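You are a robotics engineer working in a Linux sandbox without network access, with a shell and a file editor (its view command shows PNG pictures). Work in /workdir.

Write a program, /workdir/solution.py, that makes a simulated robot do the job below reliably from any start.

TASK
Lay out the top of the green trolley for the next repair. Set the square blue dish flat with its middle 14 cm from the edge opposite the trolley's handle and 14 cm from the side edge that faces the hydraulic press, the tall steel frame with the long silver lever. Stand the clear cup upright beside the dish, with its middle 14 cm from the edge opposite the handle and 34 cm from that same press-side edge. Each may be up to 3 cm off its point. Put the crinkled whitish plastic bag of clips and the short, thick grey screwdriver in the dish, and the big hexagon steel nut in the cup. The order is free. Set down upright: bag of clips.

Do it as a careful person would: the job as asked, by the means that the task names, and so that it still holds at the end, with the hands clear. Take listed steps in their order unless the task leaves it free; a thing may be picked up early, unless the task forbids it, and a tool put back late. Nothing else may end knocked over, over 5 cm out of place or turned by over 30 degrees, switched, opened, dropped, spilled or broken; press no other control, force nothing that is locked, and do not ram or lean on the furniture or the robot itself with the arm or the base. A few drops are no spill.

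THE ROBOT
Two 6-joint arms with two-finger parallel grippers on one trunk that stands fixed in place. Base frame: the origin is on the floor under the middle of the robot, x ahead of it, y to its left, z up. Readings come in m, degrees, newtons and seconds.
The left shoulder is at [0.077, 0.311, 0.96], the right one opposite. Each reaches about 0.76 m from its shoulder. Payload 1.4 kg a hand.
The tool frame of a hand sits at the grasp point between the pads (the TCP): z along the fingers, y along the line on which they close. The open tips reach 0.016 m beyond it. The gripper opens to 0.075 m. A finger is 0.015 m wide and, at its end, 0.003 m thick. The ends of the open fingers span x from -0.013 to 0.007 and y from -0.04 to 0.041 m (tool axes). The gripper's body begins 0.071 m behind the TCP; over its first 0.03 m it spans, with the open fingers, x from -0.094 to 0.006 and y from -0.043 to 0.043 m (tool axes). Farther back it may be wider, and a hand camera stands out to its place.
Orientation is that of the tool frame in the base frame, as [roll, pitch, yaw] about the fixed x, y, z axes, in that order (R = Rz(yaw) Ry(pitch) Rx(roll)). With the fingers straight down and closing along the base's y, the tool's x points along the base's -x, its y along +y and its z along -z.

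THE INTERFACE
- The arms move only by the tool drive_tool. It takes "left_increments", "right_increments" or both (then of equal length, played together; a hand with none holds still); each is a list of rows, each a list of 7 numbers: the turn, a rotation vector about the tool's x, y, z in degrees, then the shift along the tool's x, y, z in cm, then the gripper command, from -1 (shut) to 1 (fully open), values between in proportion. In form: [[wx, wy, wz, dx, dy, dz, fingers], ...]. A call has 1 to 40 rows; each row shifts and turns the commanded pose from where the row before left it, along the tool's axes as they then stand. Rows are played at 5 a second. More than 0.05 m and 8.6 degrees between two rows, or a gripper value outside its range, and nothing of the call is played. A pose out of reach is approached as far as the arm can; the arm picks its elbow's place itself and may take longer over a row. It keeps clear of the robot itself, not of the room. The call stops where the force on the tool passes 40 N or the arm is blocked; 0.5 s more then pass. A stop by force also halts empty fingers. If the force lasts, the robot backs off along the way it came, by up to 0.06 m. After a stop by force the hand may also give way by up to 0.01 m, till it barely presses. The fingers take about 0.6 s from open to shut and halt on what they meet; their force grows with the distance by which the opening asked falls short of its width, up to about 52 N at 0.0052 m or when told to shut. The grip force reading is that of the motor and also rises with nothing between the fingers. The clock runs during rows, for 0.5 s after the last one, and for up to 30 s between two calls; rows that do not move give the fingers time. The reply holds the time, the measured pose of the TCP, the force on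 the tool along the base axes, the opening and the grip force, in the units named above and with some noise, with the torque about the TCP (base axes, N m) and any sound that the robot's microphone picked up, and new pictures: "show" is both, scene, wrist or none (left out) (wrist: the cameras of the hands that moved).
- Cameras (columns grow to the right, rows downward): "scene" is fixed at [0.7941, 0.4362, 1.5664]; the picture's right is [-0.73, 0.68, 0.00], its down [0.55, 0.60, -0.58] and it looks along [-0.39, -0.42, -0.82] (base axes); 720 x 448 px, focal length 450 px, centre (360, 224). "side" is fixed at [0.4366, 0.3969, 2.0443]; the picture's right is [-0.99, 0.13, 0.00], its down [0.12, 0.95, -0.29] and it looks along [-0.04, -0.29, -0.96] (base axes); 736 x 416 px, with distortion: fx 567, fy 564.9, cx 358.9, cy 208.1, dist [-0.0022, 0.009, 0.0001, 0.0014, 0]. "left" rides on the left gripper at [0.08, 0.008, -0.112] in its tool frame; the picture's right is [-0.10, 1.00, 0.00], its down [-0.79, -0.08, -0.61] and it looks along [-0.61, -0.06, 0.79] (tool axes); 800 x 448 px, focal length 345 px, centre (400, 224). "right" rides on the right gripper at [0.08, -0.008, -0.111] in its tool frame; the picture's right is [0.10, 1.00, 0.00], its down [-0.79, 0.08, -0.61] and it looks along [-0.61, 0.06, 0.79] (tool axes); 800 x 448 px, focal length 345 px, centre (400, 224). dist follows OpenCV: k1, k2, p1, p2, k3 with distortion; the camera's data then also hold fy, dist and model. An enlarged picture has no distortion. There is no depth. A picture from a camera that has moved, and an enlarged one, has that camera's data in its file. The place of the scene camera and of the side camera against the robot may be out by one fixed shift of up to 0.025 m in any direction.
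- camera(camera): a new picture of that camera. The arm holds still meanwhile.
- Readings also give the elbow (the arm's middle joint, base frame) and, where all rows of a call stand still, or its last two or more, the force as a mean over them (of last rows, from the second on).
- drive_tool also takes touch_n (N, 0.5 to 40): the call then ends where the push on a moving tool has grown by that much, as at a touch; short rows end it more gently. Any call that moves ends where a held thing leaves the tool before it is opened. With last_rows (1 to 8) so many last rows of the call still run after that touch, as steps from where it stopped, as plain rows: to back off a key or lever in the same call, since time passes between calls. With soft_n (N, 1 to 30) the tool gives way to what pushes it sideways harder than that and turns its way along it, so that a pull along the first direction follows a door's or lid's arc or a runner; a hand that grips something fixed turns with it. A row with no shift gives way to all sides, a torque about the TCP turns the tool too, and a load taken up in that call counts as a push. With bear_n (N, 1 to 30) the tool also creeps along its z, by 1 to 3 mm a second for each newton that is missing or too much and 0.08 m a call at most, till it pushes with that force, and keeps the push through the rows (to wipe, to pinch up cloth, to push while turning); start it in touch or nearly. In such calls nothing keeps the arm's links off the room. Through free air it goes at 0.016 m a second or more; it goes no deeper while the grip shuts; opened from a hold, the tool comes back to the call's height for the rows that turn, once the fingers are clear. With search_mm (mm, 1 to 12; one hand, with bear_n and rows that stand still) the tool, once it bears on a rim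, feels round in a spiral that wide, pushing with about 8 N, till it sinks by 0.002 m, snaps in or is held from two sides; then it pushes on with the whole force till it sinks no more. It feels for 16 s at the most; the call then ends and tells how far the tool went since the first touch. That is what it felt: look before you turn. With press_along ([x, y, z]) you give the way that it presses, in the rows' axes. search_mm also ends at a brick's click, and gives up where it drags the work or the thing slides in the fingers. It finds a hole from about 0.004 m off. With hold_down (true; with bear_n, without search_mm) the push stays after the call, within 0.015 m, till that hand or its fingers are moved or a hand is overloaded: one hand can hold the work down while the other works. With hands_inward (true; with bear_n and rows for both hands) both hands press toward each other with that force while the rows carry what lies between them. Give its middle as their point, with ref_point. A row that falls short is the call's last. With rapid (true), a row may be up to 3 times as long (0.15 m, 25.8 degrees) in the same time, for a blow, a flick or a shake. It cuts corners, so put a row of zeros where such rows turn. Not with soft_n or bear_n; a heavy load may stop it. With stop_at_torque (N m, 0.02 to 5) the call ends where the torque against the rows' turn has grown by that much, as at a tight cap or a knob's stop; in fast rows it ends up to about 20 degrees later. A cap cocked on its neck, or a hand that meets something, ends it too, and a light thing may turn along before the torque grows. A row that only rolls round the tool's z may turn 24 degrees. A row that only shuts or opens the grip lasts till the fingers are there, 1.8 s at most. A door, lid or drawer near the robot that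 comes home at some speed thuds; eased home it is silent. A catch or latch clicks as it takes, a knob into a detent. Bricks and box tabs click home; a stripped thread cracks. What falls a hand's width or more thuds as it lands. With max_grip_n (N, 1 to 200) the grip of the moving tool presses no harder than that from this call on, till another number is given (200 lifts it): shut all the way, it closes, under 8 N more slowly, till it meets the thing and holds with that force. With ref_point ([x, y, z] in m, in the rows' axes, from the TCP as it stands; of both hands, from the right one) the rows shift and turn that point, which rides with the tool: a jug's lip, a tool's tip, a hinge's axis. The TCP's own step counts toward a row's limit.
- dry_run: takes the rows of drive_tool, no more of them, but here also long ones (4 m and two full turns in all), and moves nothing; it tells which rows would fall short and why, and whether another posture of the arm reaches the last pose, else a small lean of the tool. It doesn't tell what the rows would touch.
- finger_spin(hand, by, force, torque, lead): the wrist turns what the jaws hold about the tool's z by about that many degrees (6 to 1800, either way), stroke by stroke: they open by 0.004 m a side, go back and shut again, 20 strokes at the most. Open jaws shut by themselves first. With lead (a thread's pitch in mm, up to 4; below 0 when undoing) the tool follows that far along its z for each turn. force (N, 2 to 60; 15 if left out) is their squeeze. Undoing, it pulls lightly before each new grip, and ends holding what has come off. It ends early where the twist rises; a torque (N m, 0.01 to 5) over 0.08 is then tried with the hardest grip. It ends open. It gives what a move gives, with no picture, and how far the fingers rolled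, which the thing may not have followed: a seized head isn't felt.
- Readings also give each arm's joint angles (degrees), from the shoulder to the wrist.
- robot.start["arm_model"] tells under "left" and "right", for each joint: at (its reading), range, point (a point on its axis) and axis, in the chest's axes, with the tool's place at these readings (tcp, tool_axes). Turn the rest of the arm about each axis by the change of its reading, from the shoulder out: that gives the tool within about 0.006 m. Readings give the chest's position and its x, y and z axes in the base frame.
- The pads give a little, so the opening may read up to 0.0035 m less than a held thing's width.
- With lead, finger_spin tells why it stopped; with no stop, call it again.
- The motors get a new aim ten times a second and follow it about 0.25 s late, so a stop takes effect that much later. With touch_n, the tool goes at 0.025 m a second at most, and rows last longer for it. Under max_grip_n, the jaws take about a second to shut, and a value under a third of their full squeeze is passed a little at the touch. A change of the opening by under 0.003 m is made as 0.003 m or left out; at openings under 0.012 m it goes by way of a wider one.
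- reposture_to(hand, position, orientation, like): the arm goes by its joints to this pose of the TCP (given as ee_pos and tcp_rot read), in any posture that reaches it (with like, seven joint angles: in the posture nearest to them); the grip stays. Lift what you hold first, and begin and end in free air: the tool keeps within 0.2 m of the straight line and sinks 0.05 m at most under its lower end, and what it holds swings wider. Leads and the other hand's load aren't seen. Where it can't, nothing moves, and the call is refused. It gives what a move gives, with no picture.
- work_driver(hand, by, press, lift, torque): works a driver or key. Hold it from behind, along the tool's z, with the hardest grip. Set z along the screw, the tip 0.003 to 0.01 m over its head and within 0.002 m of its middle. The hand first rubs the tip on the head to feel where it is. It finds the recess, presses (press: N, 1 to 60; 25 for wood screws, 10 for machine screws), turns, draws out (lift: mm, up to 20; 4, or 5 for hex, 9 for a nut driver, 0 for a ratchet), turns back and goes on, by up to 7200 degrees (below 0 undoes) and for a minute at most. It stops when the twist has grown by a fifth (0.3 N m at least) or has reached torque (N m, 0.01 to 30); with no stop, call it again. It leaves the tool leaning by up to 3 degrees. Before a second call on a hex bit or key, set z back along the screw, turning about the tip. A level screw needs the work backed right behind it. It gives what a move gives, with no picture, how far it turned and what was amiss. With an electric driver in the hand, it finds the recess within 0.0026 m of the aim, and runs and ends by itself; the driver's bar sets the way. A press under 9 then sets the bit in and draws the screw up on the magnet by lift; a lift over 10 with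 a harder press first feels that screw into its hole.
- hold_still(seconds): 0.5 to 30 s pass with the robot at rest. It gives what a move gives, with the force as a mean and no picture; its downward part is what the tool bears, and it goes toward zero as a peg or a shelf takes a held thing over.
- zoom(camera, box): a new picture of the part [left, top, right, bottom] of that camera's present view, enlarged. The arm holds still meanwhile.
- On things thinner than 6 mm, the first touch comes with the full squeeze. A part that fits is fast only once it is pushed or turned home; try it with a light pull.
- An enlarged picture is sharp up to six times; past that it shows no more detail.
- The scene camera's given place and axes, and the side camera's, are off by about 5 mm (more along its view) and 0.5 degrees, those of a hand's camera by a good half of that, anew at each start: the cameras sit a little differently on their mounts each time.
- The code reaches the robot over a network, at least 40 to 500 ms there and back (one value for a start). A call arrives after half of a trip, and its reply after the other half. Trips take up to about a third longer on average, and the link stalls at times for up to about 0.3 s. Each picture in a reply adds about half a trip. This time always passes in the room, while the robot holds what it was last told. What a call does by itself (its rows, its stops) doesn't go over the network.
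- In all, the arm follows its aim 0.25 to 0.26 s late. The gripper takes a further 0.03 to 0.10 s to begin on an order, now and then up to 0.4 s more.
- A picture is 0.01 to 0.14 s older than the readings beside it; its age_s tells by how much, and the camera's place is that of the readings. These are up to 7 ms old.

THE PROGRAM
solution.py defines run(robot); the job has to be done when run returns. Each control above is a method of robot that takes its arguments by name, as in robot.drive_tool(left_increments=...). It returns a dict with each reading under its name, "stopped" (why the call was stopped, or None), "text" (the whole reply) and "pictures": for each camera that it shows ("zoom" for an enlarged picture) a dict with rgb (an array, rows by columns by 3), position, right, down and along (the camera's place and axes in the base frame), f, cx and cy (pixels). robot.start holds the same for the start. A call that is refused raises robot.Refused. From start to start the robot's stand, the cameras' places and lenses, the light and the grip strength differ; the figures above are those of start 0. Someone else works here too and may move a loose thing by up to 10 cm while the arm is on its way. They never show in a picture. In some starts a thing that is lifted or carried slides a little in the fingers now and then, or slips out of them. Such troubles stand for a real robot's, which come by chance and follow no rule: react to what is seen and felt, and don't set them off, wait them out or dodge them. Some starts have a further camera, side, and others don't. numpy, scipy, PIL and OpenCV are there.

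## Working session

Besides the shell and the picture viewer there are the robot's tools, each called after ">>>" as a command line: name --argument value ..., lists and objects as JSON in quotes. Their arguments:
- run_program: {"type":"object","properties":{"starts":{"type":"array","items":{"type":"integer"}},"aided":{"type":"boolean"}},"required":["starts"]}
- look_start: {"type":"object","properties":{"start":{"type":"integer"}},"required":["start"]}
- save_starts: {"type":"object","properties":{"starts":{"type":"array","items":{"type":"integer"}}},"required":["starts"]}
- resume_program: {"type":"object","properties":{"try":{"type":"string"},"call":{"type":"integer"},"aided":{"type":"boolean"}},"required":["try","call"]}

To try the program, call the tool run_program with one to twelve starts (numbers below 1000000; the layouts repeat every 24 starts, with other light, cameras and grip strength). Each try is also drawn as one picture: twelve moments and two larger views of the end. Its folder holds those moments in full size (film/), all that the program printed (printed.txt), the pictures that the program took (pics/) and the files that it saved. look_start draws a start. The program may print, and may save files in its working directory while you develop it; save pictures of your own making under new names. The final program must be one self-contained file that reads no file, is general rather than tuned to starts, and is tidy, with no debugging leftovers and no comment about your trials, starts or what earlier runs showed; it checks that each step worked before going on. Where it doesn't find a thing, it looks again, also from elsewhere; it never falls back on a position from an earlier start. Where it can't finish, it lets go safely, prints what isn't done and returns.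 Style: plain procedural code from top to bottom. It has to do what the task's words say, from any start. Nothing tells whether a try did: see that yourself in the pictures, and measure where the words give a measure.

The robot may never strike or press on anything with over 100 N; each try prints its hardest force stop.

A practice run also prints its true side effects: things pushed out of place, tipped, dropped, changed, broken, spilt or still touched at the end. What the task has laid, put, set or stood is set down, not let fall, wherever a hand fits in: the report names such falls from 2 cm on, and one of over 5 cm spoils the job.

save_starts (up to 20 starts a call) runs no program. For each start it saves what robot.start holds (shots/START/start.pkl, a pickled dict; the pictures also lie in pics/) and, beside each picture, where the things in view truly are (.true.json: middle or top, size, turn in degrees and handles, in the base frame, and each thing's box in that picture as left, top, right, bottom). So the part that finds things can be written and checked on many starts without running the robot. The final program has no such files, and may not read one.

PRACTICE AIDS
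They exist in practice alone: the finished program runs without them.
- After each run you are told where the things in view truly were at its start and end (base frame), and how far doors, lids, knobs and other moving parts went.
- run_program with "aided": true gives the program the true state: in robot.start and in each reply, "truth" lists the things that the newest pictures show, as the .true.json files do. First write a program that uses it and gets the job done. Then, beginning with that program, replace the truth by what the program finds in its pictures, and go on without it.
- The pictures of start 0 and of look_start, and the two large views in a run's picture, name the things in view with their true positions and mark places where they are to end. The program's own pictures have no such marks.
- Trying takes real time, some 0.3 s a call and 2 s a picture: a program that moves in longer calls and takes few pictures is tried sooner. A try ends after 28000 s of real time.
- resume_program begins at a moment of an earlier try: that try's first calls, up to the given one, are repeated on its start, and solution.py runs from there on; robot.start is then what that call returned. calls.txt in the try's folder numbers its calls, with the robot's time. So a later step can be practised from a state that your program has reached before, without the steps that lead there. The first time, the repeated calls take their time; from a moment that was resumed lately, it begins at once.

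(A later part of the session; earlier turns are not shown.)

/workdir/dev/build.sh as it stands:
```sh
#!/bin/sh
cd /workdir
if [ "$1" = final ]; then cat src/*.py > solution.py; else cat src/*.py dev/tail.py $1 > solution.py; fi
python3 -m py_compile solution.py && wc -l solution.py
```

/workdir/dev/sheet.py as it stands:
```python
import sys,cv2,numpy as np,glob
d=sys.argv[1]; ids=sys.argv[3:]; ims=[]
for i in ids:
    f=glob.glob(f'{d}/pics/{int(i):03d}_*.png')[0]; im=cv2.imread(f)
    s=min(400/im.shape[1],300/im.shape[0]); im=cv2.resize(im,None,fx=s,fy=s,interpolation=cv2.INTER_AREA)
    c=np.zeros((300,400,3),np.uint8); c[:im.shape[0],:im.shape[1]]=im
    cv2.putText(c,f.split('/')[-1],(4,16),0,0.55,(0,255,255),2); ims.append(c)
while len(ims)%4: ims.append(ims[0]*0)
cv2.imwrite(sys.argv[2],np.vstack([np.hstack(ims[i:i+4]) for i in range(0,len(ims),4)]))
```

```bash
cd /workdir && for s in 34 35; do echo == $s; grep -E '!!|MOVED|fingers 0 |Error|PLAN nut|truth nut' runs/021_start$s/trace.txt | cut -c1-150 | sed 's/  */ /g'; done; sh dev/build.sh final; awk 'length>120{print FNR": "length}' solution.py; diff dev/solution_final_v10.py solution.py | grep '^>' | cut -c3-
```

```text
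== 34
[8] PLAN nut [-0.174 -0.134 0. 0. ] right pick [-0.177 -0.134 0.033] [ 0. -20.] put [-0.167 -0.07 0.033] [ 0. -20.] via [-0.192 -0.099 0.
[21] fingers 0 {'max_grip_n': 30} -> 0.0281 30.5 [-0.179 -0.137 0.031]
[30] truth nut [-0.206 -0.085 0.013] yaw 21.0 tilt 0 foot 0.000
[33] locate 4 dis[2,3]1/29/42/57 car[1,2]11/14/58/37 cup[0,0]31/0/99/131 nut[1,0]122/123/125/114 bag[0,2]38/0/68/55 scr[1,0]3/27/73/81 MOVED ['nut']
[49] fingers 0 {'max_grip_n': 40} -> 0.0026 52.6 [-0.009 0.137 0.02 ]
[81] fingers 0 {'max_grip_n': 14} -> 0.0472 11.9 [-0.082 -0.133 0.066]
[116] fingers 0 {'max_grip_n': 25} -> 0.0413 21.8 [-0.09 -0.212 0.019]
[152] fingers 0 {'max_grip_n': 14} -> 0.0046 17.4 [ 0.012 -0.033 0.094]
[170] PLAN nut [-0.206 -0.084 0. 0. ] right pick [-0.21 -0.084 0.032] [ 0. -30.] put [-0.113 -0.074 0.152] [ 0. -30.] via [-0.161 -0.079 
[183] fingers 0 {'max_grip_n': 30} -> 0.0317 31.1 [-0.21 -0.084 0.033]
[187] truth nut [-0.111 -0.07 0.135] yaw 20.0 tilt 0 foot 0.122
[200] truth nut [-0.101 -0.091 0.017] yaw 23.0 tilt 0 foot 0.004
== 35
[8] PLAN nut [-0.174 -0.133 0. 0. ] left pick [-0.177 -0.133 0.033] [ 0. -20.] put [-0.164 -0.038 0.033] [-30. -20.] via [-0.191 -0.083 0.0
[21] fingers 0 {'max_grip_n': 30} -> 0.0281 29.2 [-0.176 -0.136 0.032]
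[28] truth nut [-0.186 -0.065 0.013] yaw 19.0 tilt 0 foot 0.000
[31] locate 4 dis[0,1]17/41/45/77 car[1,3]13/6/43/13 cup[-1,0]55/1/110/121 nut[-1,1]128/126/129/128 bag[-1,2]42/37/76/73 scr[0,1]1/28/76/86 MOVED ['nu
[44] fingers 0 {'max_grip_n': 40} -> 0.0027 36.6 [-0.013 0.137 0.022]
[76] fingers 0 {'max_grip_n': 14} -> 0.0483 15.8 [-0.071 -0.133 0.065]
[107] fingers 0 {'max_grip_n': 25} -> 0.0414 21.8 [-0.103 -0.213 0.02 ]
[140] fingers 0 {'max_grip_n': 14} -> 0.0044 12.8 [ 0.004 -0.037 0.095]
[158] PLAN nut [-0.188 -0.063 0. 0. ] right pick [-0.192 -0.063 0.032] [ 0. -30.] put [-0.111 -0.071 0.152] [ 0. -30.] via [-0.152 -0.067 
[172] fingers 0 {'max_grip_n': 30} -> 0.0315 27.9 [-0.196 -0.063 0.032]
[175] truth nut [-0.104 -0.072 0.132] yaw 1.0 tilt 5 foot 0.116
[189] truth nut [-0.092 -0.075 0.017] yaw 1.0 tilt 0 foot 0.004
1372 solution.py
# The ways to grip each shape, the best first: where the fingers pinch it (in its own frame, closing along y) and
# at every how many degrees round it, how wide they open to take it and to let it go, the openings at which they
# hold it, and with what force. The further ways are for a thing that lies against a wall.
    "dish": [{"spots": [(x, 0.097, 0.0165) for x in (0, -0.03, 0.03)], "every": 90,
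              "take": 0.03, "free": 0.02, "held": (0.001, 0.012), "force": 40}],
    "cup": [{"spots": [(0, 0.0405, 0.087)], "every": 15,
             "take": 0.026, "free": 0.024, "held": (0.001, 0.01), "force": 14}],
    "bag": [{"spots": [(x, 0, 0.058) for x in (0, -0.015, 0.015)], "every": 360,
             "take": FULL_GAP, "free": FULL_GAP, "held": (0.025, 0.062), "force": 14}],
    "screwdriver": [{"spots": [(x, 0, 0.015) for x in (-0.018, -0.03, -0.005)], "every": 360,
                     "take": 0.058, "free": 0.054, "held": (0.025, 0.047), "force": 25},
                    {"spots": [(0.047, 0, 0.017)], "every": 360,
                     "take": 0.017, "free": 0.02, "held": (0.001, 0.009), "force": 45},
                    {"spots": [(x, 0, 0.021) for x in (-0.03, -0.055)], "every": 360,
                     "take": 0.047, "free": 0.05, "held": (0.025, 0.045), "force": 35}],
    "nut": [{"spots": [(0, 0, 0.025)], "every": 30,
             "take": 0.05, "free": 0.037, "held": (0.021, 0.035), "force": 30},
            {"spots": [(0, 0, 0.026)], "every": 10,
             "take": 0.04, "free": 0.037, "held": (0.021, 0.035), "force": 30}],
    "lying nut": [{"spots": [(0, 0, 0.014)], "every": 30,
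                   "take": 0.054, "free": 0.046, "held": (0.021, 0.043), "force": 30},
                  {"spots": [(0, 0, 0.018)], "every": 10,
                   "take": 0.048, "free": 0.046, "held": (0.021, 0.043), "force": 30}],
    rim = np.array([box_ring(-x, x, -y, y, RIM_HEIGHT) for x, y in (TOP_HALF - 0.002, TOP_HALF + 0.002)])
    """Points on the hand, and on the way of its fingertips as they shut."""
    swept = grid([-0.007, 0.007], np.arange(-gap / 2, gap / 2, 0.002), [0.016])
    return np.vstack([skin(part, 0.005 if k < 2 else 0.012) for k, part in enumerate(hand_parts(gap))] + [swept])
def holds_on(shape, grip):
    holds, dislikes = [], []
    return np.array(holds), np.array(dislikes) + 0.06 * GRIPS[shape].index(grip)
def plan_carry(room, arm, shape, grip, hold, start, goal):
    points = np.vstack([hand_points(grip["held"][1]), posed(thing_points(shape), back)])
    """The best arm, grip, hold, goal and way to bring a thing to one of the goals, or None.
    least is the room that the hand needs where it takes the thing; in_hand is the arm, the grip and the hold
    for arm, grip in itertools.product(bench["arms"], GRIPS[shape]) if in_hand is None else [in_hand[:2]]:
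            holds, hold_dislikes = holds_on(shape, grip)
            pick_room = clearance(pick_map, hand_points(grip["take"]), thing @ holds)
                if missed["grip"] is grip and missed["arm"] is arm:
            holds, hold_dislikes, pick_room, pick_reach = in_hand[2][None], np.zeros(1), np.ones(1), np.full(1, 10)
        rooms = np.minimum([pick_room[h], clearance(room, hand_points(grip["free"]), puts), goal_room[g]], AMPLE)
        options += [(worth[k], arm, grip, holds[h[k]], goals[g[k]])
    for worth, arm, grip, hold, goal in sorted(options, key=lambda option: -option[0])[:30]:
        carry = plan_carry(room, arm, shape, grip, hold, place, goal)
            plans.append({"worth": worth + carry[0], "name": name, "arm": arm, "grip": grip, "hold": hold,
                if plan_move(after, name, *goals_of(after, name), least=-ENOUGH) is not None:
        plan = plan_move(bench, name, *goals_of(bench, name), -ENOUGH if name == bench["cleared for"] else ENOUGH)
    robot, things, name, arm, grip = bench["robot"], bench["things"], plan["name"], plan["arm"], plan["grip"]
    above = SKINS[things[name]["shape"]][:, 2].max() + things[name]["place"][2] + 0.035
    if not is_held(arm, grip):
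def is_held(arm, grip):
    least, most = grip["held"]
    robot, things, name, arm, grip = bench["robot"], bench["things"], plan["name"], plan["arm"], plan["grip"]
        arrived = (drive(robot, arm, [first], 0.008) and is_held(arm, grip)
        if not is_held(arm, grip):
        plan = (plan_move(bench, name, *goals_of(bench, name), in_hand=(arm, grip, hold))
                or plan_move(bench, name, *spare_places(bench, name), in_hand=(arm, grip, hold)))
            goal = deep_in_cup(goal, hold, plan["grip"]["free"])
    set_fingers(robot, arm, plan["grip"]["free"])
```

>>> run_program --starts '[200,201,202,203,204,205,206,207,208,209,210,211]'

```text
start 200: the program ran to its end; ended at 299 s after 171 calls; force stops 0; side effects: none; picture: runs/022_start200/film.png
truly, at the start (base frame, m): weight tray middle [0.6, 0.12, 0.737], turned 0.0 degrees; tool trolley top tray top [0.515, -0.015, 0.725], turned 0.0 degrees; bag of clips middle [0.449, -0.151, 0.778], turned 90.0 degrees; weight tray top [0.6, 0.12, 0.728], turned 0.0 degrees; mixing cup middle [0.55, -0.08, 0.775], turned 0.0 degrees; nut middle [0.34, -0.15, 0.738], turned 0.0 degrees; stubby screwdriver middle [0.432, -0.228, 0.743], turned 4.0 degrees; hydraulic press pump lever middle [0.656, 0.302, 0.87], turned to -0.0 degrees (shut 0.0, open 20.0); open carton middle [0.645, -0.225, 0.792], turned 2.0 degrees
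truly, at the end (base frame, m): weight tray middle [0.41, 0.106, 0.737], turned -1.0 degrees; tool trolley top tray top [0.515, -0.015, 0.725], turned 0.0 degrees; bag of clips middle [0.41, 0.161, 0.782], turned 88.0 degrees; weight tray top [0.41, 0.106, 0.728], turned -1.0 degrees; mixing cup middle [0.409, -0.088, 0.775], turned -2.0 degrees; nut middle [0.414, -0.084, 0.742], turned 1.0 degrees; stubby screwdriver middle [0.405, 0.063, 0.747], turned 0.0 degrees
truly, parts that move: hydraulic press pump lever turns from 0 (shut) to 20 (open) degrees: -0 at the start, -0 to -0 on the way, -0 at the end; hydraulic press release knob turns from 0 (shut) to 90 (open) degrees: 0 at the start, 0 to 0 on the way, 0 at the end

start 201: the program ran to its end; ended at 389 s after 227 calls; force stops 0; side effects: none; picture: runs/022_start201/film.png
truly, at the start (base frame, m): weight tray middle [0.6, 0.17, 0.737], turned 0.0 degrees; tool trolley top tray top [0.515, 0.035, 0.725], turned 0.0 degrees; bag of clips middle [0.449, -0.101, 0.778], turned 90.0 degrees; weight tray top [0.6, 0.17, 0.728], turned 0.0 degrees; mixing cup middle [0.55, -0.03, 0.775], turned 0.0 degrees; nut middle [0.34, -0.1, 0.738], turned 0.0 degrees; stubby screwdriver middle [0.432, -0.178, 0.743], turned 4.0 degrees; hydraulic press pump lever middle [0.656, 0.352, 0.87], turned to -0.0 degrees (shut 0.0, open 20.0); open carton middle [0.645, -0.175, 0.792], turned 2.0 degrees; worn brake pad middle [0.645, -0.179, 0.751], turned 2.0 degrees
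truly, at the end (base frame, m): weight tray middle [0.408, 0.163, 0.737], turned 0.0 degrees; tool trolley top tray top [0.515, 0.035, 0.725], turned 0.0 degrees; bag of clips middle [0.407, 0.216, 0.782], turned 86.0 degrees; weight tray top [0.408, 0.163, 0.728], turned 0.0 degrees; mixing cup middle [0.407, -0.04, 0.775], turned -6.0 degrees; nut middle [0.408, -0.041, 0.742], turned -16.0 degrees; stubby screwdriver middle [0.404, 0.115, 0.747], turned 1.0 degrees; hydraulic press pump lever middle [0.656, 0.352, 0.87], turned to -0.0 degrees (shut 0.0, open 20.0)
truly, parts that move: hydraulic press pump lever turns from 0 (shut) to 20 (open) degrees: -0 at the start, -0 to -0 on the way, -0 at the end; hydraulic press release knob turns from 0 (shut) to 90 (open) degrees: 0 at the start, 0 to 0 on the way, 0 at the end

start 202: the program ran to its end; ended at 318 s after 185 calls; force stops 0; side effects: none; picture: runs/022_start202/film.png
truly, at the start (base frame, m): weight tray middle [0.65, 0.12, 0.737], turned 0.0 degrees; tool trolley top tray top [0.565, -0.015, 0.725], turned 0.0 degrees; bag of clips middle [0.499, -0.151, 0.778], turned 90.0 degrees; weight tray top [0.65, 0.12, 0.728], turned 0.0 degrees; mixing cup middle [0.6, -0.08, 0.775], turned 0.0 degrees; nut middle [0.39, -0.15, 0.738], turned 0.0 degrees; stubby screwdriver middle [0.482, -0.228, 0.743], turned 4.0 degrees
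truly, at the end (base frame, m): weight tray middle [0.462, 0.109, 0.737], turned 0.0 degrees; tool trolley top tray top [0.565, -0.015, 0.725], turned 0.0 degrees; bag of clips middle [0.465, 0.159, 0.782], turned 89.0 degrees; weight tray top [0.462, 0.109, 0.728], turned 0.0 degrees; mixing cup middle [0.455, -0.09, 0.775], turned -7.0 degrees; nut middle [0.463, -0.083, 0.743], turned -21.0 degrees; stubby screwdriver middle [0.465, 0.066, 0.747], turned 0.0 degrees
truly, parts that move: hydraulic press pump lever turns from 0 (shut) to 20 (open) degrees: -0 at the start, -0 to -0 on the way, -0 at the end; hydraulic press release knob turns from 0 (shut) to 90 (open) degrees: 0 at the start, 0 to 0 on the way, 0 at the end

start 203: the program ran to its end; ended at 266 s after 166 calls; force stops 0; side effects: none; picture: runs/022_start203/film.png
truly, at the start (base frame, m): weight tray middle [0.6, 0.12, 0.737], turned 0.0 degrees; tool trolley top tray top [0.515, -0.015, 0.725], turned 0.0 degrees; bag of clips middle [0.449, -0.151, 0.778], turned 90.0 degrees; weight tray top [0.6, 0.12, 0.728], turned 0.0 degrees; mixing cup middle [0.55, -0.08, 0.775], turned 0.0 degrees; nut middle [0.34, -0.15, 0.738], turned 0.0 degrees; stubby screwdriver middle [0.432, -0.228, 0.743], turned 4.0 degrees; hydraulic press pump lever middle [0.656, 0.302, 0.87], turned to -0.0 degrees (shut 0.0, open 20.0); open carton middle [0.645, -0.225, 0.792], turned 2.0 degrees; worn brake pad middle [0.645, -0.229, 0.751], turned 2.0 degrees
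truly, at the end (base frame, m): weight tray middle [0.411, 0.115, 0.737], turned 0.0 degrees; tool trolley top tray top [0.515, -0.015, 0.725], turned 0.0 degrees; bag of clips middle [0.409, 0.167, 0.782], turned 89.0 degrees; weight tray top [0.411, 0.115, 0.728], turned 0.0 degrees; mixing cup middle [0.411, -0.085, 0.775], turned -1.0 degrees; nut middle [0.419, -0.095, 0.742], turned -37.0 degrees; stubby screwdriver middle [0.408, 0.071, 0.747], turned 1.0 degrees; hydraulic press pump lever middle [0.656, 0.302, 0.87], turned to -0.0 degrees (shut 0.0, open 20.0)
truly, parts that move: hydraulic press pump lever turns from 0 (shut) to 20 (open) degrees: -0 at the start, -0 to -0 on the way, -0 at the end; hydraulic press release knob turns from 0 (shut) to 90 (open) degrees: 0 at the start, 0 to 0 on the way, 0 at the end

start 204: the program ran to its end; ended at 299 s after 175 calls; force stops 0; side effects: none; picture: runs/022_start204/film.png
truly, at the start (base frame, m): weight tray middle [0.65, 0.12, 0.737], turned 0.0 degrees; tool trolley top tray top [0.565, -0.015, 0.725], turned 0.0 degrees; bag of clips middle [0.499, -0.151, 0.778], turned 90.0 degrees; weight tray top [0.65, 0.12, 0.728], turned 0.0 degrees; mixing cup middle [0.6, -0.08, 0.775], turned 0.0 degrees; nut middle [0.39, -0.15, 0.738], turned 0.0 degrees; stubby screwdriver middle [0.482, -0.228, 0.743], turned 4.0 degrees
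truly, at the end (base frame, m): weight tray middle [0.461, 0.108, 0.737], turned 0.0 degrees; tool trolley top tray top [0.565, -0.015, 0.725], turned 0.0 degrees; bag of clips middle [0.463, 0.163, 0.782], turned 88.0 degrees; weight tray top [0.461, 0.108, 0.728], turned 0.0 degrees; mixing cup middle [0.455, -0.087, 0.775], turned -7.0 degrees; nut middle [0.448, -0.083, 0.742], turned 8.0 degrees; stubby screwdriver middle [0.463, 0.058, 0.747], turned 0.0 degrees
truly, parts that move: hydraulic press pump lever turns from 0 (shut) to 20 (open) degrees: -0 at the start, -0 to -0 on the way, -0 at the end; hydraulic press release knob turns from 0 (shut) to 90 (open) degrees: 0 at the start, 0 to 0 on the way, 0 at the end

start 205: the program ran to its end; ended at 339 s after 212 calls; force stops 0; side effects: none; picture: runs/022_start205/film.png
truly, at the start (base frame, m): weight tray middle [0.6, 0.12, 0.737], turned 0.0 degrees; tool trolley top tray top [0.515, -0.015, 0.725], turned 0.0 degrees; bag of clips middle [0.449, -0.151, 0.778], turned 90.0 degrees; weight tray top [0.6, 0.12, 0.728], turned 0.0 degrees; mixing cup middle [0.55, -0.08, 0.775], turned 0.0 degrees; nut middle [0.34, -0.15, 0.738], turned 0.0 degrees; stubby screwdriver middle [0.432, -0.228, 0.743], turned 4.0 degrees; hydraulic press pump lever middle [0.656, 0.302, 0.87], turned to -0.0 degrees (shut 0.0, open 20.0); open carton middle [0.645, -0.225, 0.792], turned 2.0 degrees; worn brake pad middle [0.645, -0.229, 0.751], turned 2.0 degrees
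truly, at the end (base frame, m): weight tray middle [0.41, 0.106, 0.737], turned 0.0 degrees; tool trolley top tray top [0.515, -0.015, 0.725], turned 0.0 degrees; bag of clips middle [0.412, 0.159, 0.782], turned 87.0 degrees; weight tray top [0.41, 0.106, 0.728], turned 0.0 degrees; mixing cup middle [0.408, -0.088, 0.775], turned -4.0 degrees; nut middle [0.398, -0.093, 0.742], turned 8.0 degrees; stubby screwdriver middle [0.41, 0.063, 0.747], turned 0.0 degrees; hydraulic press pump lever middle [0.656, 0.302, 0.87], turned to -0.0 degrees (shut 0.0, open 20.0)
truly, parts that move: hydraulic press pump lever turns from 0 (shut) to 20 (open) degrees: -0 at the start, -0 to -0 on the way, -0 at the end; hydraulic press release knob turns from 0 (shut) to 90 (open) degrees: 0 at the start, 0 to 0 on the way, 0 at the end

start 206: the program ran to its end; ended at 380 s after 206 calls; force stops 0; side effects: none; picture: runs/022_start206/film.png
truly, at the start (base frame, m): weight tray middle [0.65, 0.12, 0.737], turned 0.0 degrees; tool trolley top tray top [0.565, -0.015, 0.725], turned 0.0 degrees; bag of clips middle [0.499, -0.151, 0.778], turned 90.0 degrees; weight tray top [0.65, 0.12, 0.728], turned 0.0 degrees; mixing cup middle [0.6, -0.08, 0.775], turned 0.0 degrees; nut middle [0.39, -0.15, 0.738], turned 0.0 degrees; stubby screwdriver middle [0.482, -0.228, 0.743], turned 4.0 degrees
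truly, at the end (base frame, m): weight tray middle [0.453, 0.125, 0.737], turned -1.0 degrees; tool trolley top tray top [0.565, -0.015, 0.725], turned 0.0 degrees; bag of clips middle [0.406, 0.125, 0.782], turned 178.0 degrees; weight tray top [0.453, 0.125, 0.728], turned -1.0 degrees; mixing cup middle [0.453, -0.081, 0.775], turned -4.0 degrees; nut middle [0.454, -0.075, 0.742], turned 0.0 degrees; stubby screwdriver middle [0.497, 0.121, 0.747], turned 88.0 degrees
truly, parts that move: hydraulic press pump lever turns from 0 (shut) to 20 (open) degrees: -0 at the start, -0 to -0 on the way, -0 at the end; hydraulic press release knob turns from 0 (shut) to 90 (open) degrees: 0 at the start, 0 to 0 on the way, 0 at the end

start 207: the program ran to its end; ended at 261 s after 169 calls; force stops 0; side effects: none; picture: runs/022_start207/film.png
truly, at the start (base frame, m): weight tray middle [0.6, 0.12, 0.737], turned 0.0 degrees; tool trolley top tray top [0.515, -0.015, 0.725], turned 0.0 degrees; bag of clips middle [0.449, -0.151, 0.778], turned 90.0 degrees; weight tray top [0.6, 0.12, 0.728], turned 0.0 degrees; mixing cup middle [0.55, -0.08, 0.775], turned 0.0 degrees; nut middle [0.34, -0.15, 0.738], turned 0.0 degrees; stubby screwdriver middle [0.432, -0.228, 0.743], turned 4.0 degrees; hydraulic press pump lever middle [0.656, 0.302, 0.87], turned to -0.0 degrees (shut 0.0, open 20.0); open carton middle [0.645, -0.225, 0.792], turned 2.0 degrees
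truly, at the end (base frame, m): weight tray middle [0.415, 0.11, 0.737], turned 0.0 degrees; tool trolley top tray top [0.515, -0.015, 0.725], turned 0.0 degrees; bag of clips middle [0.414, 0.163, 0.782], turned 88.0 degrees; weight tray top [0.415, 0.11, 0.728], turned 0.0 degrees; mixing cup middle [0.409, -0.089, 0.775], turned 2.0 degrees; nut middle [0.415, -0.094, 0.742], turned -1.0 degrees; stubby screwdriver middle [0.413, 0.067, 0.747], turned 0.0 degrees; hydraulic press pump lever middle [0.656, 0.302, 0.87], turned to -0.0 degrees (shut 0.0, open 20.0)
truly, parts that move: hydraulic press pump lever turns from 0 (shut) to 20 (open) degrees: -0 at the start, -0 to -0 on the way, -0 at the end; hydraulic press release knob turns from 0 (shut) to 90 (open) degrees: 0 at the start, 0 to 0 on the way, 0 at the end

start 208: the program ran to its end; ended at 277 s after 169 calls; force stops 0; side effects: none; picture: runs/022_start208/film.png
truly, at the start (base frame, m): weight tray middle [0.6, 0.12, 0.737], turned 0.0 degrees; tool trolley top tray top [0.515, -0.015, 0.725], turned 0.0 degrees; bag of clips middle [0.449, -0.151, 0.778], turned 90.0 degrees; weight tray top [0.6, 0.12, 0.728], turned 0.0 degrees; mixing cup middle [0.55, -0.08, 0.775], turned 0.0 degrees; nut middle [0.34, -0.15, 0.738], turned 0.0 degrees; stubby screwdriver middle [0.432, -0.228, 0.743], turned 4.0 degrees; hydraulic press pump lever middle [0.656, 0.302, 0.87], turned to -0.0 degrees (shut 0.0, open 20.0); open carton middle [0.645, -0.225, 0.792], turned 2.0 degrees; worn brake pad middle [0.645, -0.229, 0.751], turned 2.0 degrees
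truly, at the end (base frame, m): weight tray middle [0.411, 0.107, 0.737], turned 0.0 degrees; tool trolley top tray top [0.515, -0.015, 0.725], turned 0.0 degrees; bag of clips middle [0.416, 0.159, 0.782], turned 88.0 degrees; weight tray top [0.411, 0.107, 0.728], turned 0.0 degrees; mixing cup middle [0.407, -0.084, 0.775], turned -1.0 degrees; nut middle [0.398, -0.09, 0.742], turned 27.0 degrees; stubby screwdriver middle [0.412, 0.063, 0.747], turned 0.0 degrees; hydraulic press pump lever middle [0.656, 0.302, 0.87], turned to -0.0 degrees (shut 0.0, open 20.0)
truly, parts that move: hydraulic press pump lever turns from 0 (shut) to 20 (open) degrees: -0 at the start, -0 to -0 on the way, -0 at the end; hydraulic press release knob turns from 0 (shut) to 90 (open) degrees: 0 at the start, 0 to 0 on the way, 0 at the end

start 209: the program ran to its end; ended at 335 s after 174 calls; force stops 0; side effects: none; picture: runs/022_start209/film.png
truly, at the start (base frame, m): weight tray middle [0.6, 0.12, 0.737], turned 0.0 degrees; tool trolley top tray top [0.515, -0.015, 0.725], turned 0.0 degrees; bag of clips middle [0.449, -0.151, 0.778], turned 90.0 degrees; weight tray top [0.6, 0.12, 0.728], turned 0.0 degrees; mixing cup middle [0.55, -0.08, 0.775], turned 0.0 degrees; nut middle [0.34, -0.15, 0.738], turned 0.0 degrees; stubby screwdriver middle [0.432, -0.228, 0.743], turned 4.0 degrees; hydraulic press pump lever middle [0.656, 0.302, 0.87], turned to -0.0 degrees (shut 0.0, open 20.0); open carton middle [0.645, -0.225, 0.792], turned 2.0 degrees; worn brake pad middle [0.645, -0.229, 0.751], turned 2.0 degrees
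truly, at the end (base frame, m): weight tray middle [0.414, 0.107, 0.737], turned 0.0 degrees; tool trolley top tray top [0.515, -0.015, 0.725], turned 0.0 degrees; bag of clips middle [0.413, 0.162, 0.782], turned 88.0 degrees; weight tray top [0.414, 0.107, 0.728], turned 0.0 degrees; mixing cup middle [0.407, -0.088, 0.775], turned -4.0 degrees; nut middle [0.408, -0.096, 0.742], turned 3.0 degrees; stubby screwdriver middle [0.416, 0.066, 0.747], turned 1.0 degrees; hydraulic press pump lever middle [0.656, 0.302, 0.87], turned to -0.0 degrees (shut 0.0, open 20.0)
truly, parts that move: hydraulic press pump lever turns from 0 (shut) to 20 (open) degrees: -0 at the start, -0 to -0 on the way, -0 at the end; hydraulic press release knob turns from 0 (shut) to 90 (open) degrees: 0 at the start, 0 to 0 on the way, 0 at the end

start 210: the program ran to its end; ended at 267 s after 175 calls; force stops 0; side effects: none; picture: runs/022_start210/film.png
truly, at the start (base frame, m): weight tray middle [0.6, 0.12, 0.737], turned 0.0 degrees; tool trolley top tray top [0.515, -0.015, 0.725], turned 0.0 degrees; bag of clips middle [0.449, -0.151, 0.778], turned 90.0 degrees; weight tray top [0.6, 0.12, 0.728], turned 0.0 degrees; mixing cup middle [0.55, -0.08, 0.775], turned 0.0 degrees; nut middle [0.34, -0.15, 0.738], turned 0.0 degrees; stubby screwdriver middle [0.432, -0.228, 0.743], turned 4.0 degrees; hydraulic press pump lever middle [0.656, 0.302, 0.87], turned to -0.0 degrees (shut 0.0, open 20.0)
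truly, at the end (base frame, m): weight tray middle [0.411, 0.11, 0.737], turned -1.0 degrees; tool trolley top tray top [0.515, -0.015, 0.725], turned 0.0 degrees; bag of clips middle [0.412, 0.162, 0.782], turned 89.0 degrees; weight tray top [0.411, 0.11, 0.728], turned -1.0 degrees; mixing cup middle [0.41, -0.086, 0.775], turned -6.0 degrees; nut middle [0.418, -0.082, 0.742], turned 0.0 degrees; stubby screwdriver middle [0.409, 0.06, 0.747], turned -1.0 degrees; hydraulic press pump lever middle [0.656, 0.302, 0.87], turned to -0.0 degrees (shut 0.0, open 20.0)
truly, parts that move: hydraulic press pump lever turns from 0 (shut) to 20 (open) degrees: -0 at the start, -0 to -0 on the way, -0 at the end; hydraulic press release knob turns from 0 (shut) to 90 (open) degrees: 0 at the start, 0 to 0 on the way, 0 at the end

start 211: the program ran to its end; ended at 354 s after 173 calls; force stops 0; side effects: none; picture: runs/022_start211/film.png
truly, at the start (base frame, m): weight tray middle [0.6, 0.12, 0.737], turned 0.0 degrees; tool trolley top tray top [0.515, -0.015, 0.725], turned 0.0 degrees; bag of clips middle [0.449, -0.151, 0.778], turned 90.0 degrees; weight tray top [0.6, 0.12, 0.728], turned 0.0 degrees; mixing cup middle [0.55, -0.08, 0.775], turned 0.0 degrees; nut middle [0.34, -0.15, 0.738], turned 0.0 degrees; stubby screwdriver middle [0.432, -0.228, 0.743], turned 4.0 degrees; hydraulic press pump lever middle [0.656, 0.302, 0.87], turned to -0.0 degrees (shut 0.0, open 20.0); open carton middle [0.645, -0.225, 0.792], turned 2.0 degrees; worn brake pad middle [0.645, -0.229, 0.751], turned 2.0 degrees
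truly, at the end (base frame, m): weight tray middle [0.41, 0.112, 0.737], turned 0.0 degrees; tool trolley top tray top [0.515, -0.015, 0.725], turned 0.0 degrees; bag of clips middle [0.411, 0.163, 0.782], turned 88.0 degrees; weight tray top [0.41, 0.112, 0.728], turned 0.0 degrees; mixing cup middle [0.408, -0.087, 0.775], turned -2.0 degrees; nut middle [0.416, -0.081, 0.742], turned 0.0 degrees; stubby screwdriver middle [0.409, 0.066, 0.747], turned 0.0 degrees; hydraulic press pump lever middle [0.656, 0.302, 0.87], turned to -0.0 degrees (shut 0.0, open 20.0)
truly, parts that move: hydraulic press pump lever turns from 0 (shut) to 20 (open) degrees: -0 at the start, -0 to -0 on the way, -0 at the end; hydraulic press release knob turns from 0 (shut) to 90 (open) degrees: 0 at the start, 0 to 0 on the way, 0 at the end
```

```bash
cd /workdir && cmp solution.py runs/022_start211/solution.py && echo "same file" && cp solution.py dev/solution_final_v11.py; echo "printed bytes: $(cat runs/022_start2*/printed.txt | wc -c)"
python3 - <<'E'
import numpy as np
R={200:[(.515,-.015),(.41,.106),(.41,.161),(.409,-.088),(.414,-.084),(.405,.063)],
201:[(.515,.035),(.408,.163),(.407,.216),(.407,-.04),(.408,-.041),(.404,.115)],
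202:[(.565,-.015),(.462,.109),(.465,.159),(.455,-.09),(.463,-.083),(.465,.066)],
203:[(.515,-.015),(.411,.115),(.409,.167),(.411,-.085),(.419,-.095),(.408,.071)],
204:[(.565,-.015),(.461,.108),(.463,.163),(.455,-.087),(.448,-.083),(.463,.058)],
205:[(.515,-.015),(.41,.106),(.412,.159),(.408,-.088),(.398,-.093),(.41,.063)],
206:[(.565,-.015),(.453,.125),(.406,.125),(.453,-.081),(.454,-.075),(.497,.121)],
207:[(.515,-.015),(.415,.11),(.414,.163),(.409,-.089),(.415,-.094),(.413,.067)],
208:[(.515,-.015),(.411,.107),(.416,.159),(.407,-.084),(.398,-.09),(.412,.063)],
209:[(.515,-.015),(.414,.107),(.413,.162),(.407,-.088),(.408,-.096),(.416,.066)],
210:[(.515,-.015),(.411,.11),(.412,.162),(.41,-.086),(.418,-.082),(.409,.06)],
211:[(.515,-.015),(.41,.112),(.411,.163),(.408,-.087),(.416,-.081),(.409,.066)]}
for s,v in R.items():
    t,d,b,c,n,w=map(np.array,v); f=lambda x:round(100*np.linalg.norm(x),1)
    print(s,'dish off',f(d-t-[-.11,.13]),'cup off',f(c-t-[-.11,-.07]),'nut-cup',f(n-c),'bag-dish',(100*(b-d)).round(1),'driver-dish',(100*(w-d)).round(1))
import cv2,glob,os
rows=[]
for s in (201,202,205,206):
    fs=sorted(glob.glob(f'runs/022_start{s}/pics/*.png')); names=[os.path.basename(f) for f in fs]
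    pick=[i+2 for i in range(1,len(fs)-2) if 'left' in names[i] and 'right' in names[i+1] and 'zoom' in names[i+2]]
    print(s,[names[i][:3] for i in pick], [n[:3]+n[4] for n in names if 'zoom' not in n][4:])
    ims=[]
    for i in pick:
        im=cv2.imread(fs[i]); im=cv2.resize(im,(400,236),interpolation=cv2.INTER_AREA); cv2.putText(im,f'{s} {names[i][:3]}',(4,16),0,0.55,(0,255,255),2); ims.append(im)
    while len(ims)<8: ims.append(ims[0]*0)
    rows.append(np.vstack([np.hstack(ims[:4]),np.hstack(ims[4:8])]))
cv2.imwrite('dev/m1.png',np.vstack(rows[:2])); cv2.imwrite('dev/m2.png',np.vstack(rows[2:]))
E
```

```text
same file
printed bytes: 0
200 dish off 1.0 cup off 0.5 nut-cup 0.6 bag-dish [0.  5.5] driver-dish [-0.5 -4.3]
201 dish off 0.4 cup off 0.5 nut-cup 0.1 bag-dish [-0.1  5.3] driver-dish [-0.4 -4.8]
202 dish off 0.9 cup off 0.5 nut-cup 1.1 bag-dish [0.3 5. ] driver-dish [ 0.3 -4.3]
203 dish off 0.6 cup off 0.6 nut-cup 1.3 bag-dish [-0.2  5.2] driver-dish [-0.3 -4.4]
204 dish off 0.9 cup off 0.2 nut-cup 0.8 bag-dish [0.2 5.5] driver-dish [ 0.2 -5. ]
205 dish off 1.0 cup off 0.4 nut-cup 1.1 bag-dish [0.2 5.3] driver-dish [ 0.  -4.3]
206 dish off 1.0 cup off 0.4 nut-cup 0.6 bag-dish [-4.7  0. ] driver-dish [ 4.4 -0.4]
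207 dish off 1.1 cup off 0.6 nut-cup 0.8 bag-dish [-0.1  5.3] driver-dish [-0.2 -4.3]
208 dish off 1.0 cup off 0.2 nut-cup 1.1 bag-dish [0.5 5.2] driver-dish [ 0.1 -4.4]
209 dish off 1.2 cup off 0.4 nut-cup 0.8 bag-dish [-0.1  5.5] driver-dish [ 0.2 -4.1]
210 dish off 0.8 cup off 0.5 nut-cup 0.9 bag-dish [0.1 5.2] driver-dish [-0.2 -5. ]
211 dish off 0.6 cup off 0.4 nut-cup 1.0 bag-dish [0.1 5.1] driver-dish [-0.1 -4.6]
201 ['008', '027', '068', '109', '150', '188', '211', '228', '262'] ['006l', '007r', '012l', '017l', '025l', '026r', '031l', '036l', '042l', '049l', '066l', '067r', '072l', '076l', '083l', '093l', '107l', '108r', '113r', '117r', '123r', '129r', '147l', '149r', '153l', '158l', '166l', '173l', '186l', '187r', '191l', '196l', '201l', '209l', '210r', '215l', '219l', '226l', '227r', '231r', '235r', '241r', '246r', '260l', '261r']
202 ['008', '057', '101', '139', '180', '218'] ['006l', '007r', '012l', '017l', '026l', '039l', '055l', '056r', '061r', '065r', '072r', '079r', '099l', '100r', '105r', '109r', '115r', '121r', '137l', '138r', '143r', '148r', '154r', '165r', '178l', '179r', '184r', '188r', '194r', '200r', '216l', '217r']
205 ['008', '048', '088', '125', '160', '177', '210', '246'] ['006l', '007r', '012l', '017l', '023l', '030l', '046l', '047r', '052r', '056r', '063r', '070r', '086l', '087r', '092r', '096r', '102r', '108r', '122l', '123r', '128r', '133r', '141r', '146r', '158l', '159r', '164r', '168r', '175l', '176r', '180r', '185r', '190r', '196r', '208l', '209r', '213r', '217r', '223r', '228r', '244l', '245r']
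206 ['009', '053', '094', '120', '170', '205', '241'] ['006l', '007r', '013l', '018l', '025l', '036l', '051l', '052r', '057r', '061r', '068r', '075r', '092l', '093r', '098r', '102r', '108r', '118l', '119r', '124r', '128r', '134r', '144r', '168l', '169r', '173r', '178r', '185r', '190r', '203l', '204r', '209r', '213r', '218r', '224r', '239l', '240r']
```

View /workdir/dev/m1.png

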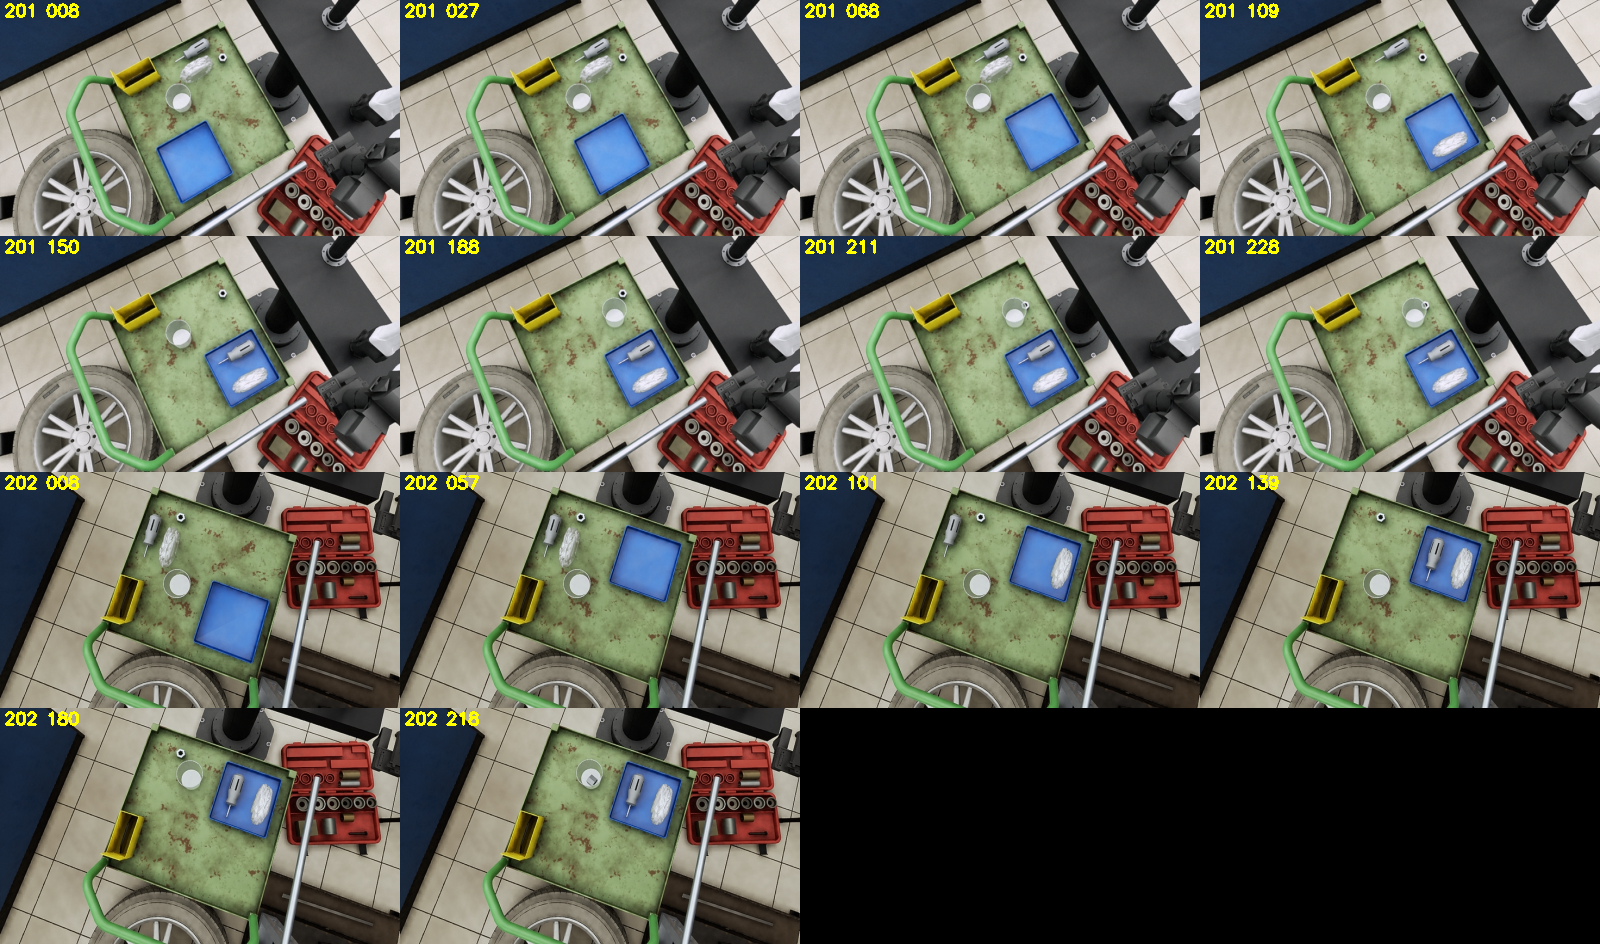

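View /workdir/dev/m2.png

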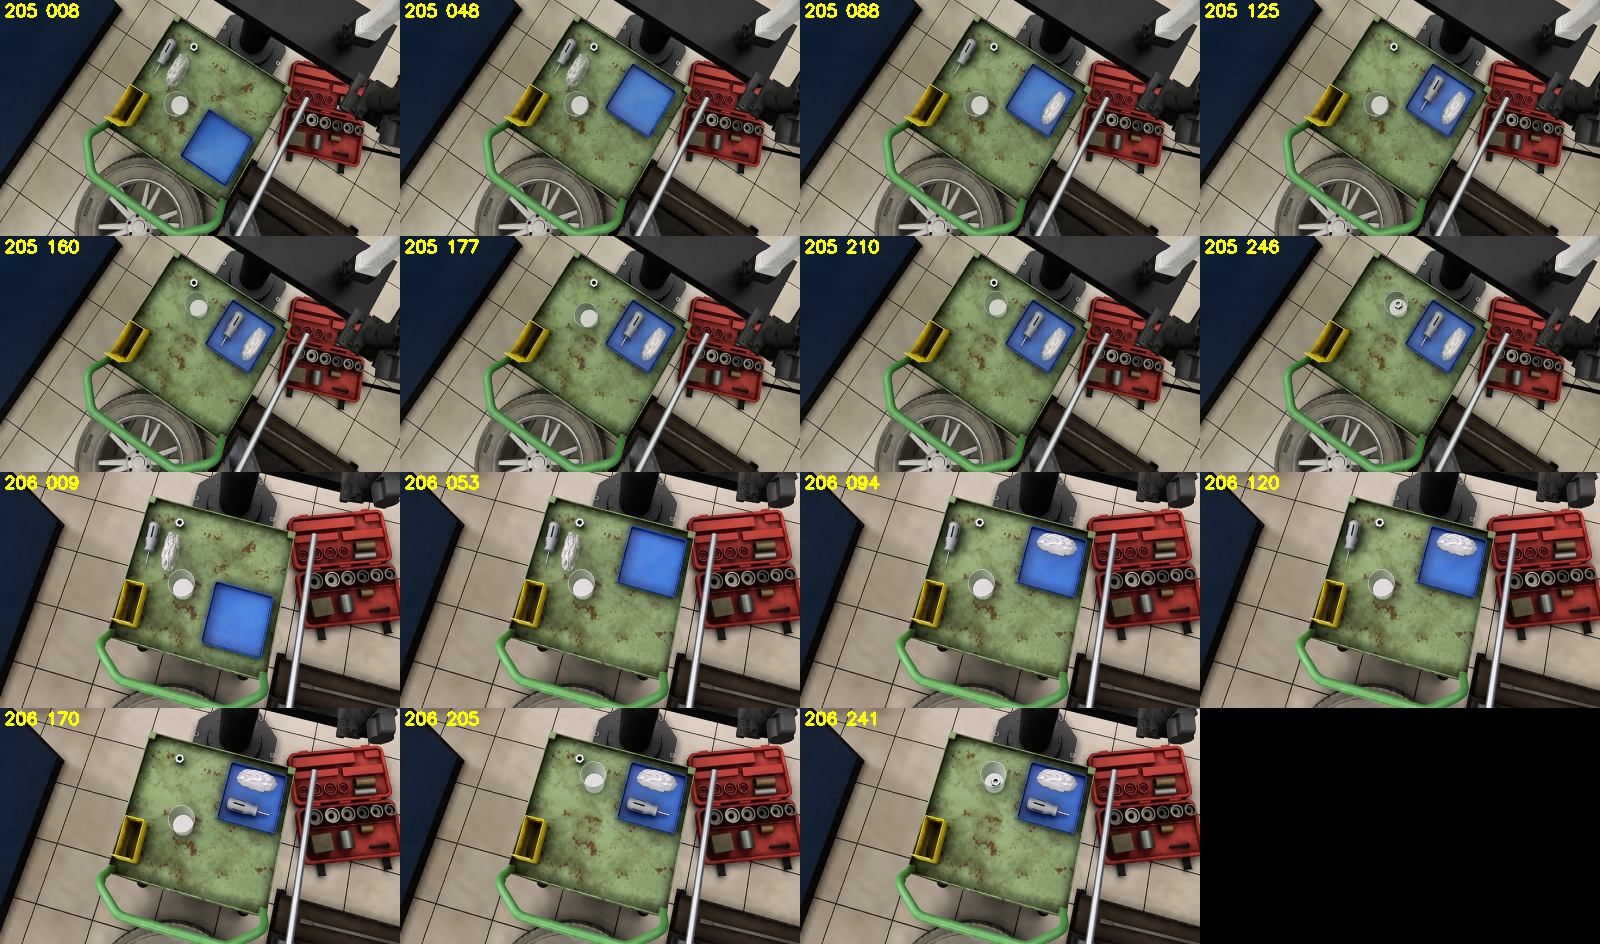

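```bash
cd /workdir && python3 dev/sheet.py runs/022_start201 dev/m1.png 189 197 201 212 215 219 221 229 235 241 246 263; python3 dev/sheet.py runs/022_start206 dev/m2.png 95 108 121 134; python3 - <<'E'
import cv2,numpy as np
cv2.imwrite('/workdir/dev/m3.png',np.vstack([cv2.imread('/workdir/dev/m1.png'),cv2.imread('/workdir/dev/m2.png')]))
E
awk '$1>=152 && $1<=200 {printf "%s:%s:%s ", $1,$2,substr($4,1,1)}' runs/022_start201/calls.txt; echo; awk '$1>=74 && $1<=104 {printf "%s:%s:%s ", $1,$2,substr($4,1,1)}' runs/022_start206/calls.txt
```

```text
152:253.0:d 153:255.0:d 154:256.7:d 155:260.8:d 156:261.7:d 157:262.9:d 158:263.5:z 159:263.8:z 160:274.1:d 161:275.1:d 162:275.5:z 163:275.9:z 164:279.4:d 165:280.3:d 166:280.8:z 167:281.1:z 168:283.0:d 169:284.7:d 170:285.6:d 171:288.1:d 172:292.9:d 173:294.4:d 174:296.4:d 175:297.7:d 176:304.6:d 177:305.6:d 178:306.8:d 179:307.3:z 180:307.7:z 181:315.9:d 182:316.8:d 183:317.3:z 184:317.6:z 185:321.2:d 186:322.2:d 187:322.7:z 188:323.0:z 189:326.0:d 190:328.1:d 191:332.7:d 192:333.6:d 193:334.8:d 194:335.4:z 195:335.7:z 196:343.9:d 197:344.8:d 198:345.4:z 199:345.7:z 200:349.4:d 
74:140.2:d 75:140.8:z 76:141.3:z 77:148.1:d 78:149.1:d 79:149.8:z 80:150.3:z 81:154.4:d 82:155.5:d 83:156.2:z 84:156.7:z 85:158.7:d 86:161.6:d 87:162.7:d 88:164.5:d 89:165.9:d 90:167.1:d 91:168.8:d 92:170.8:d 93:173.4:d 94:176.8:d 95:177.9:d 96:179.3:d 97:180.0:z 98:180.5:z 99:186.9:d 100:188.0:d 101:188.6:z 102:189.1:z 103:193.2:d 104:194.4:d 
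```

View /workdir/dev/m3.png

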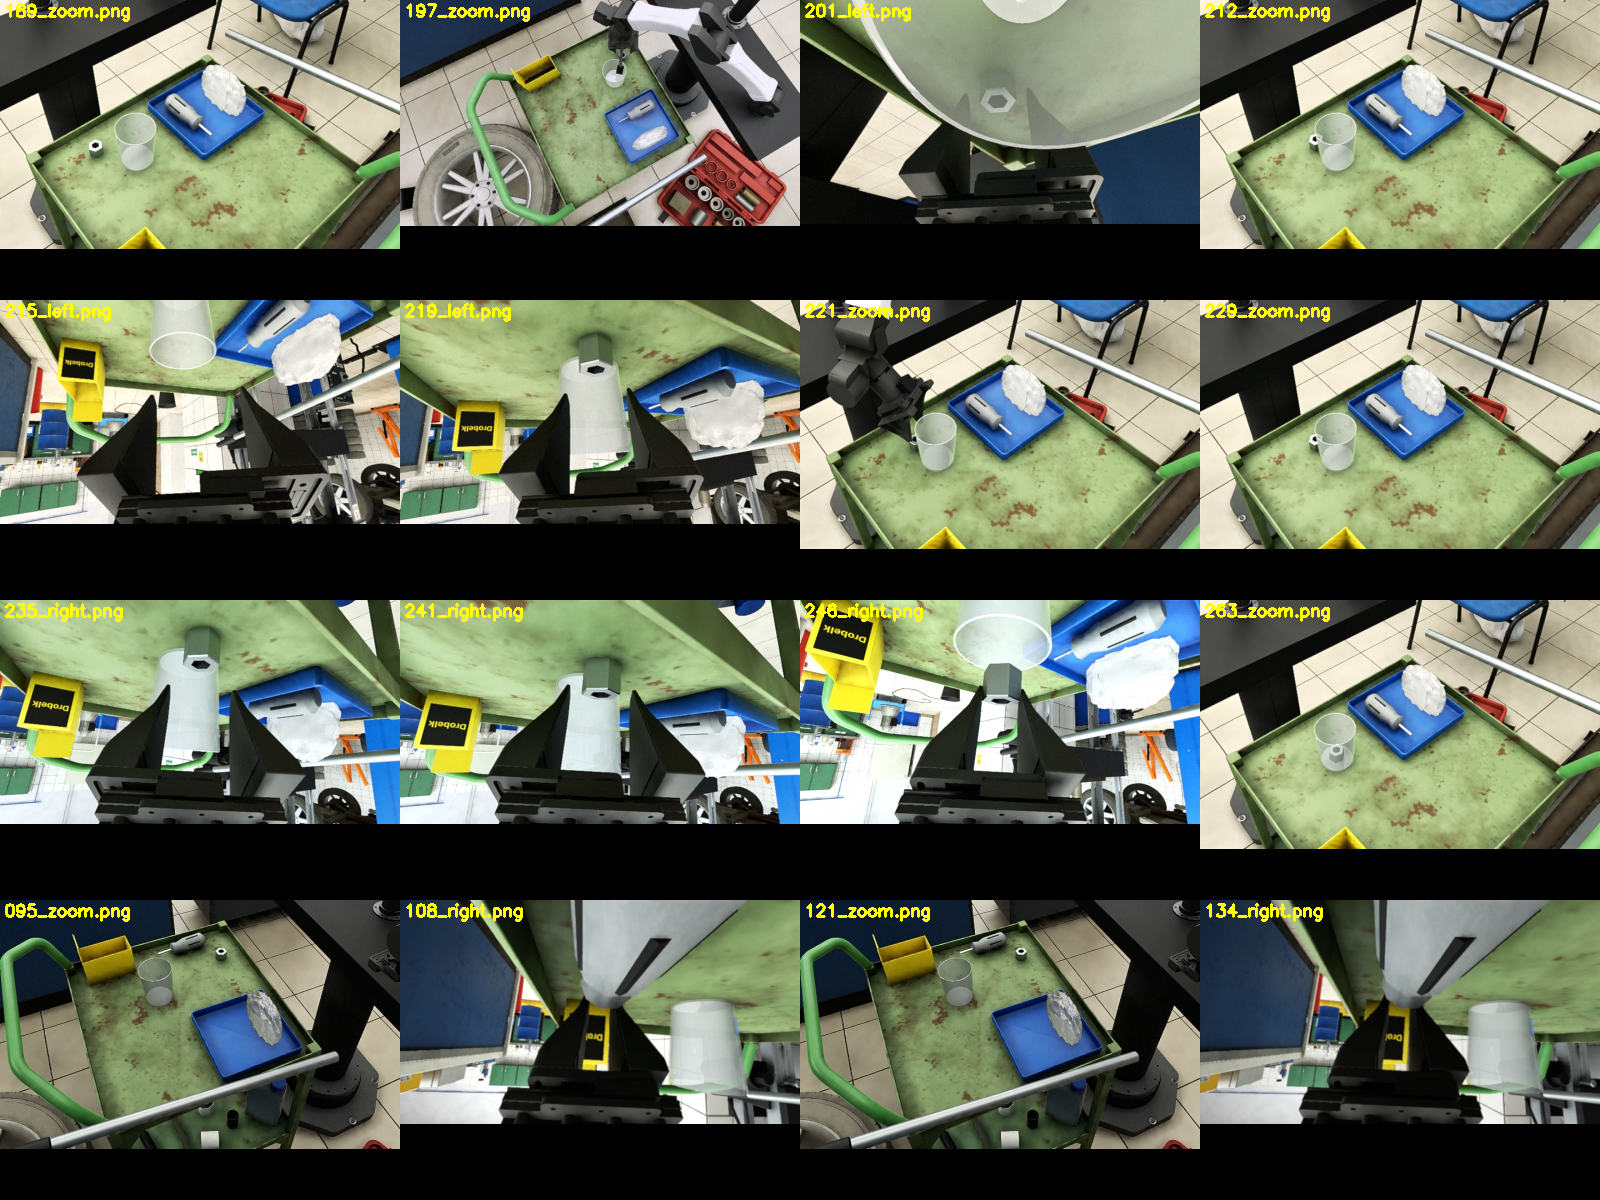

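>>> save_starts --starts '[206]'

```text
shots/206: start.pkl, pics/000_scene.true.json, pics/000_right.true.json, pics/000_left.true.json, pics/000_side.true.json
```

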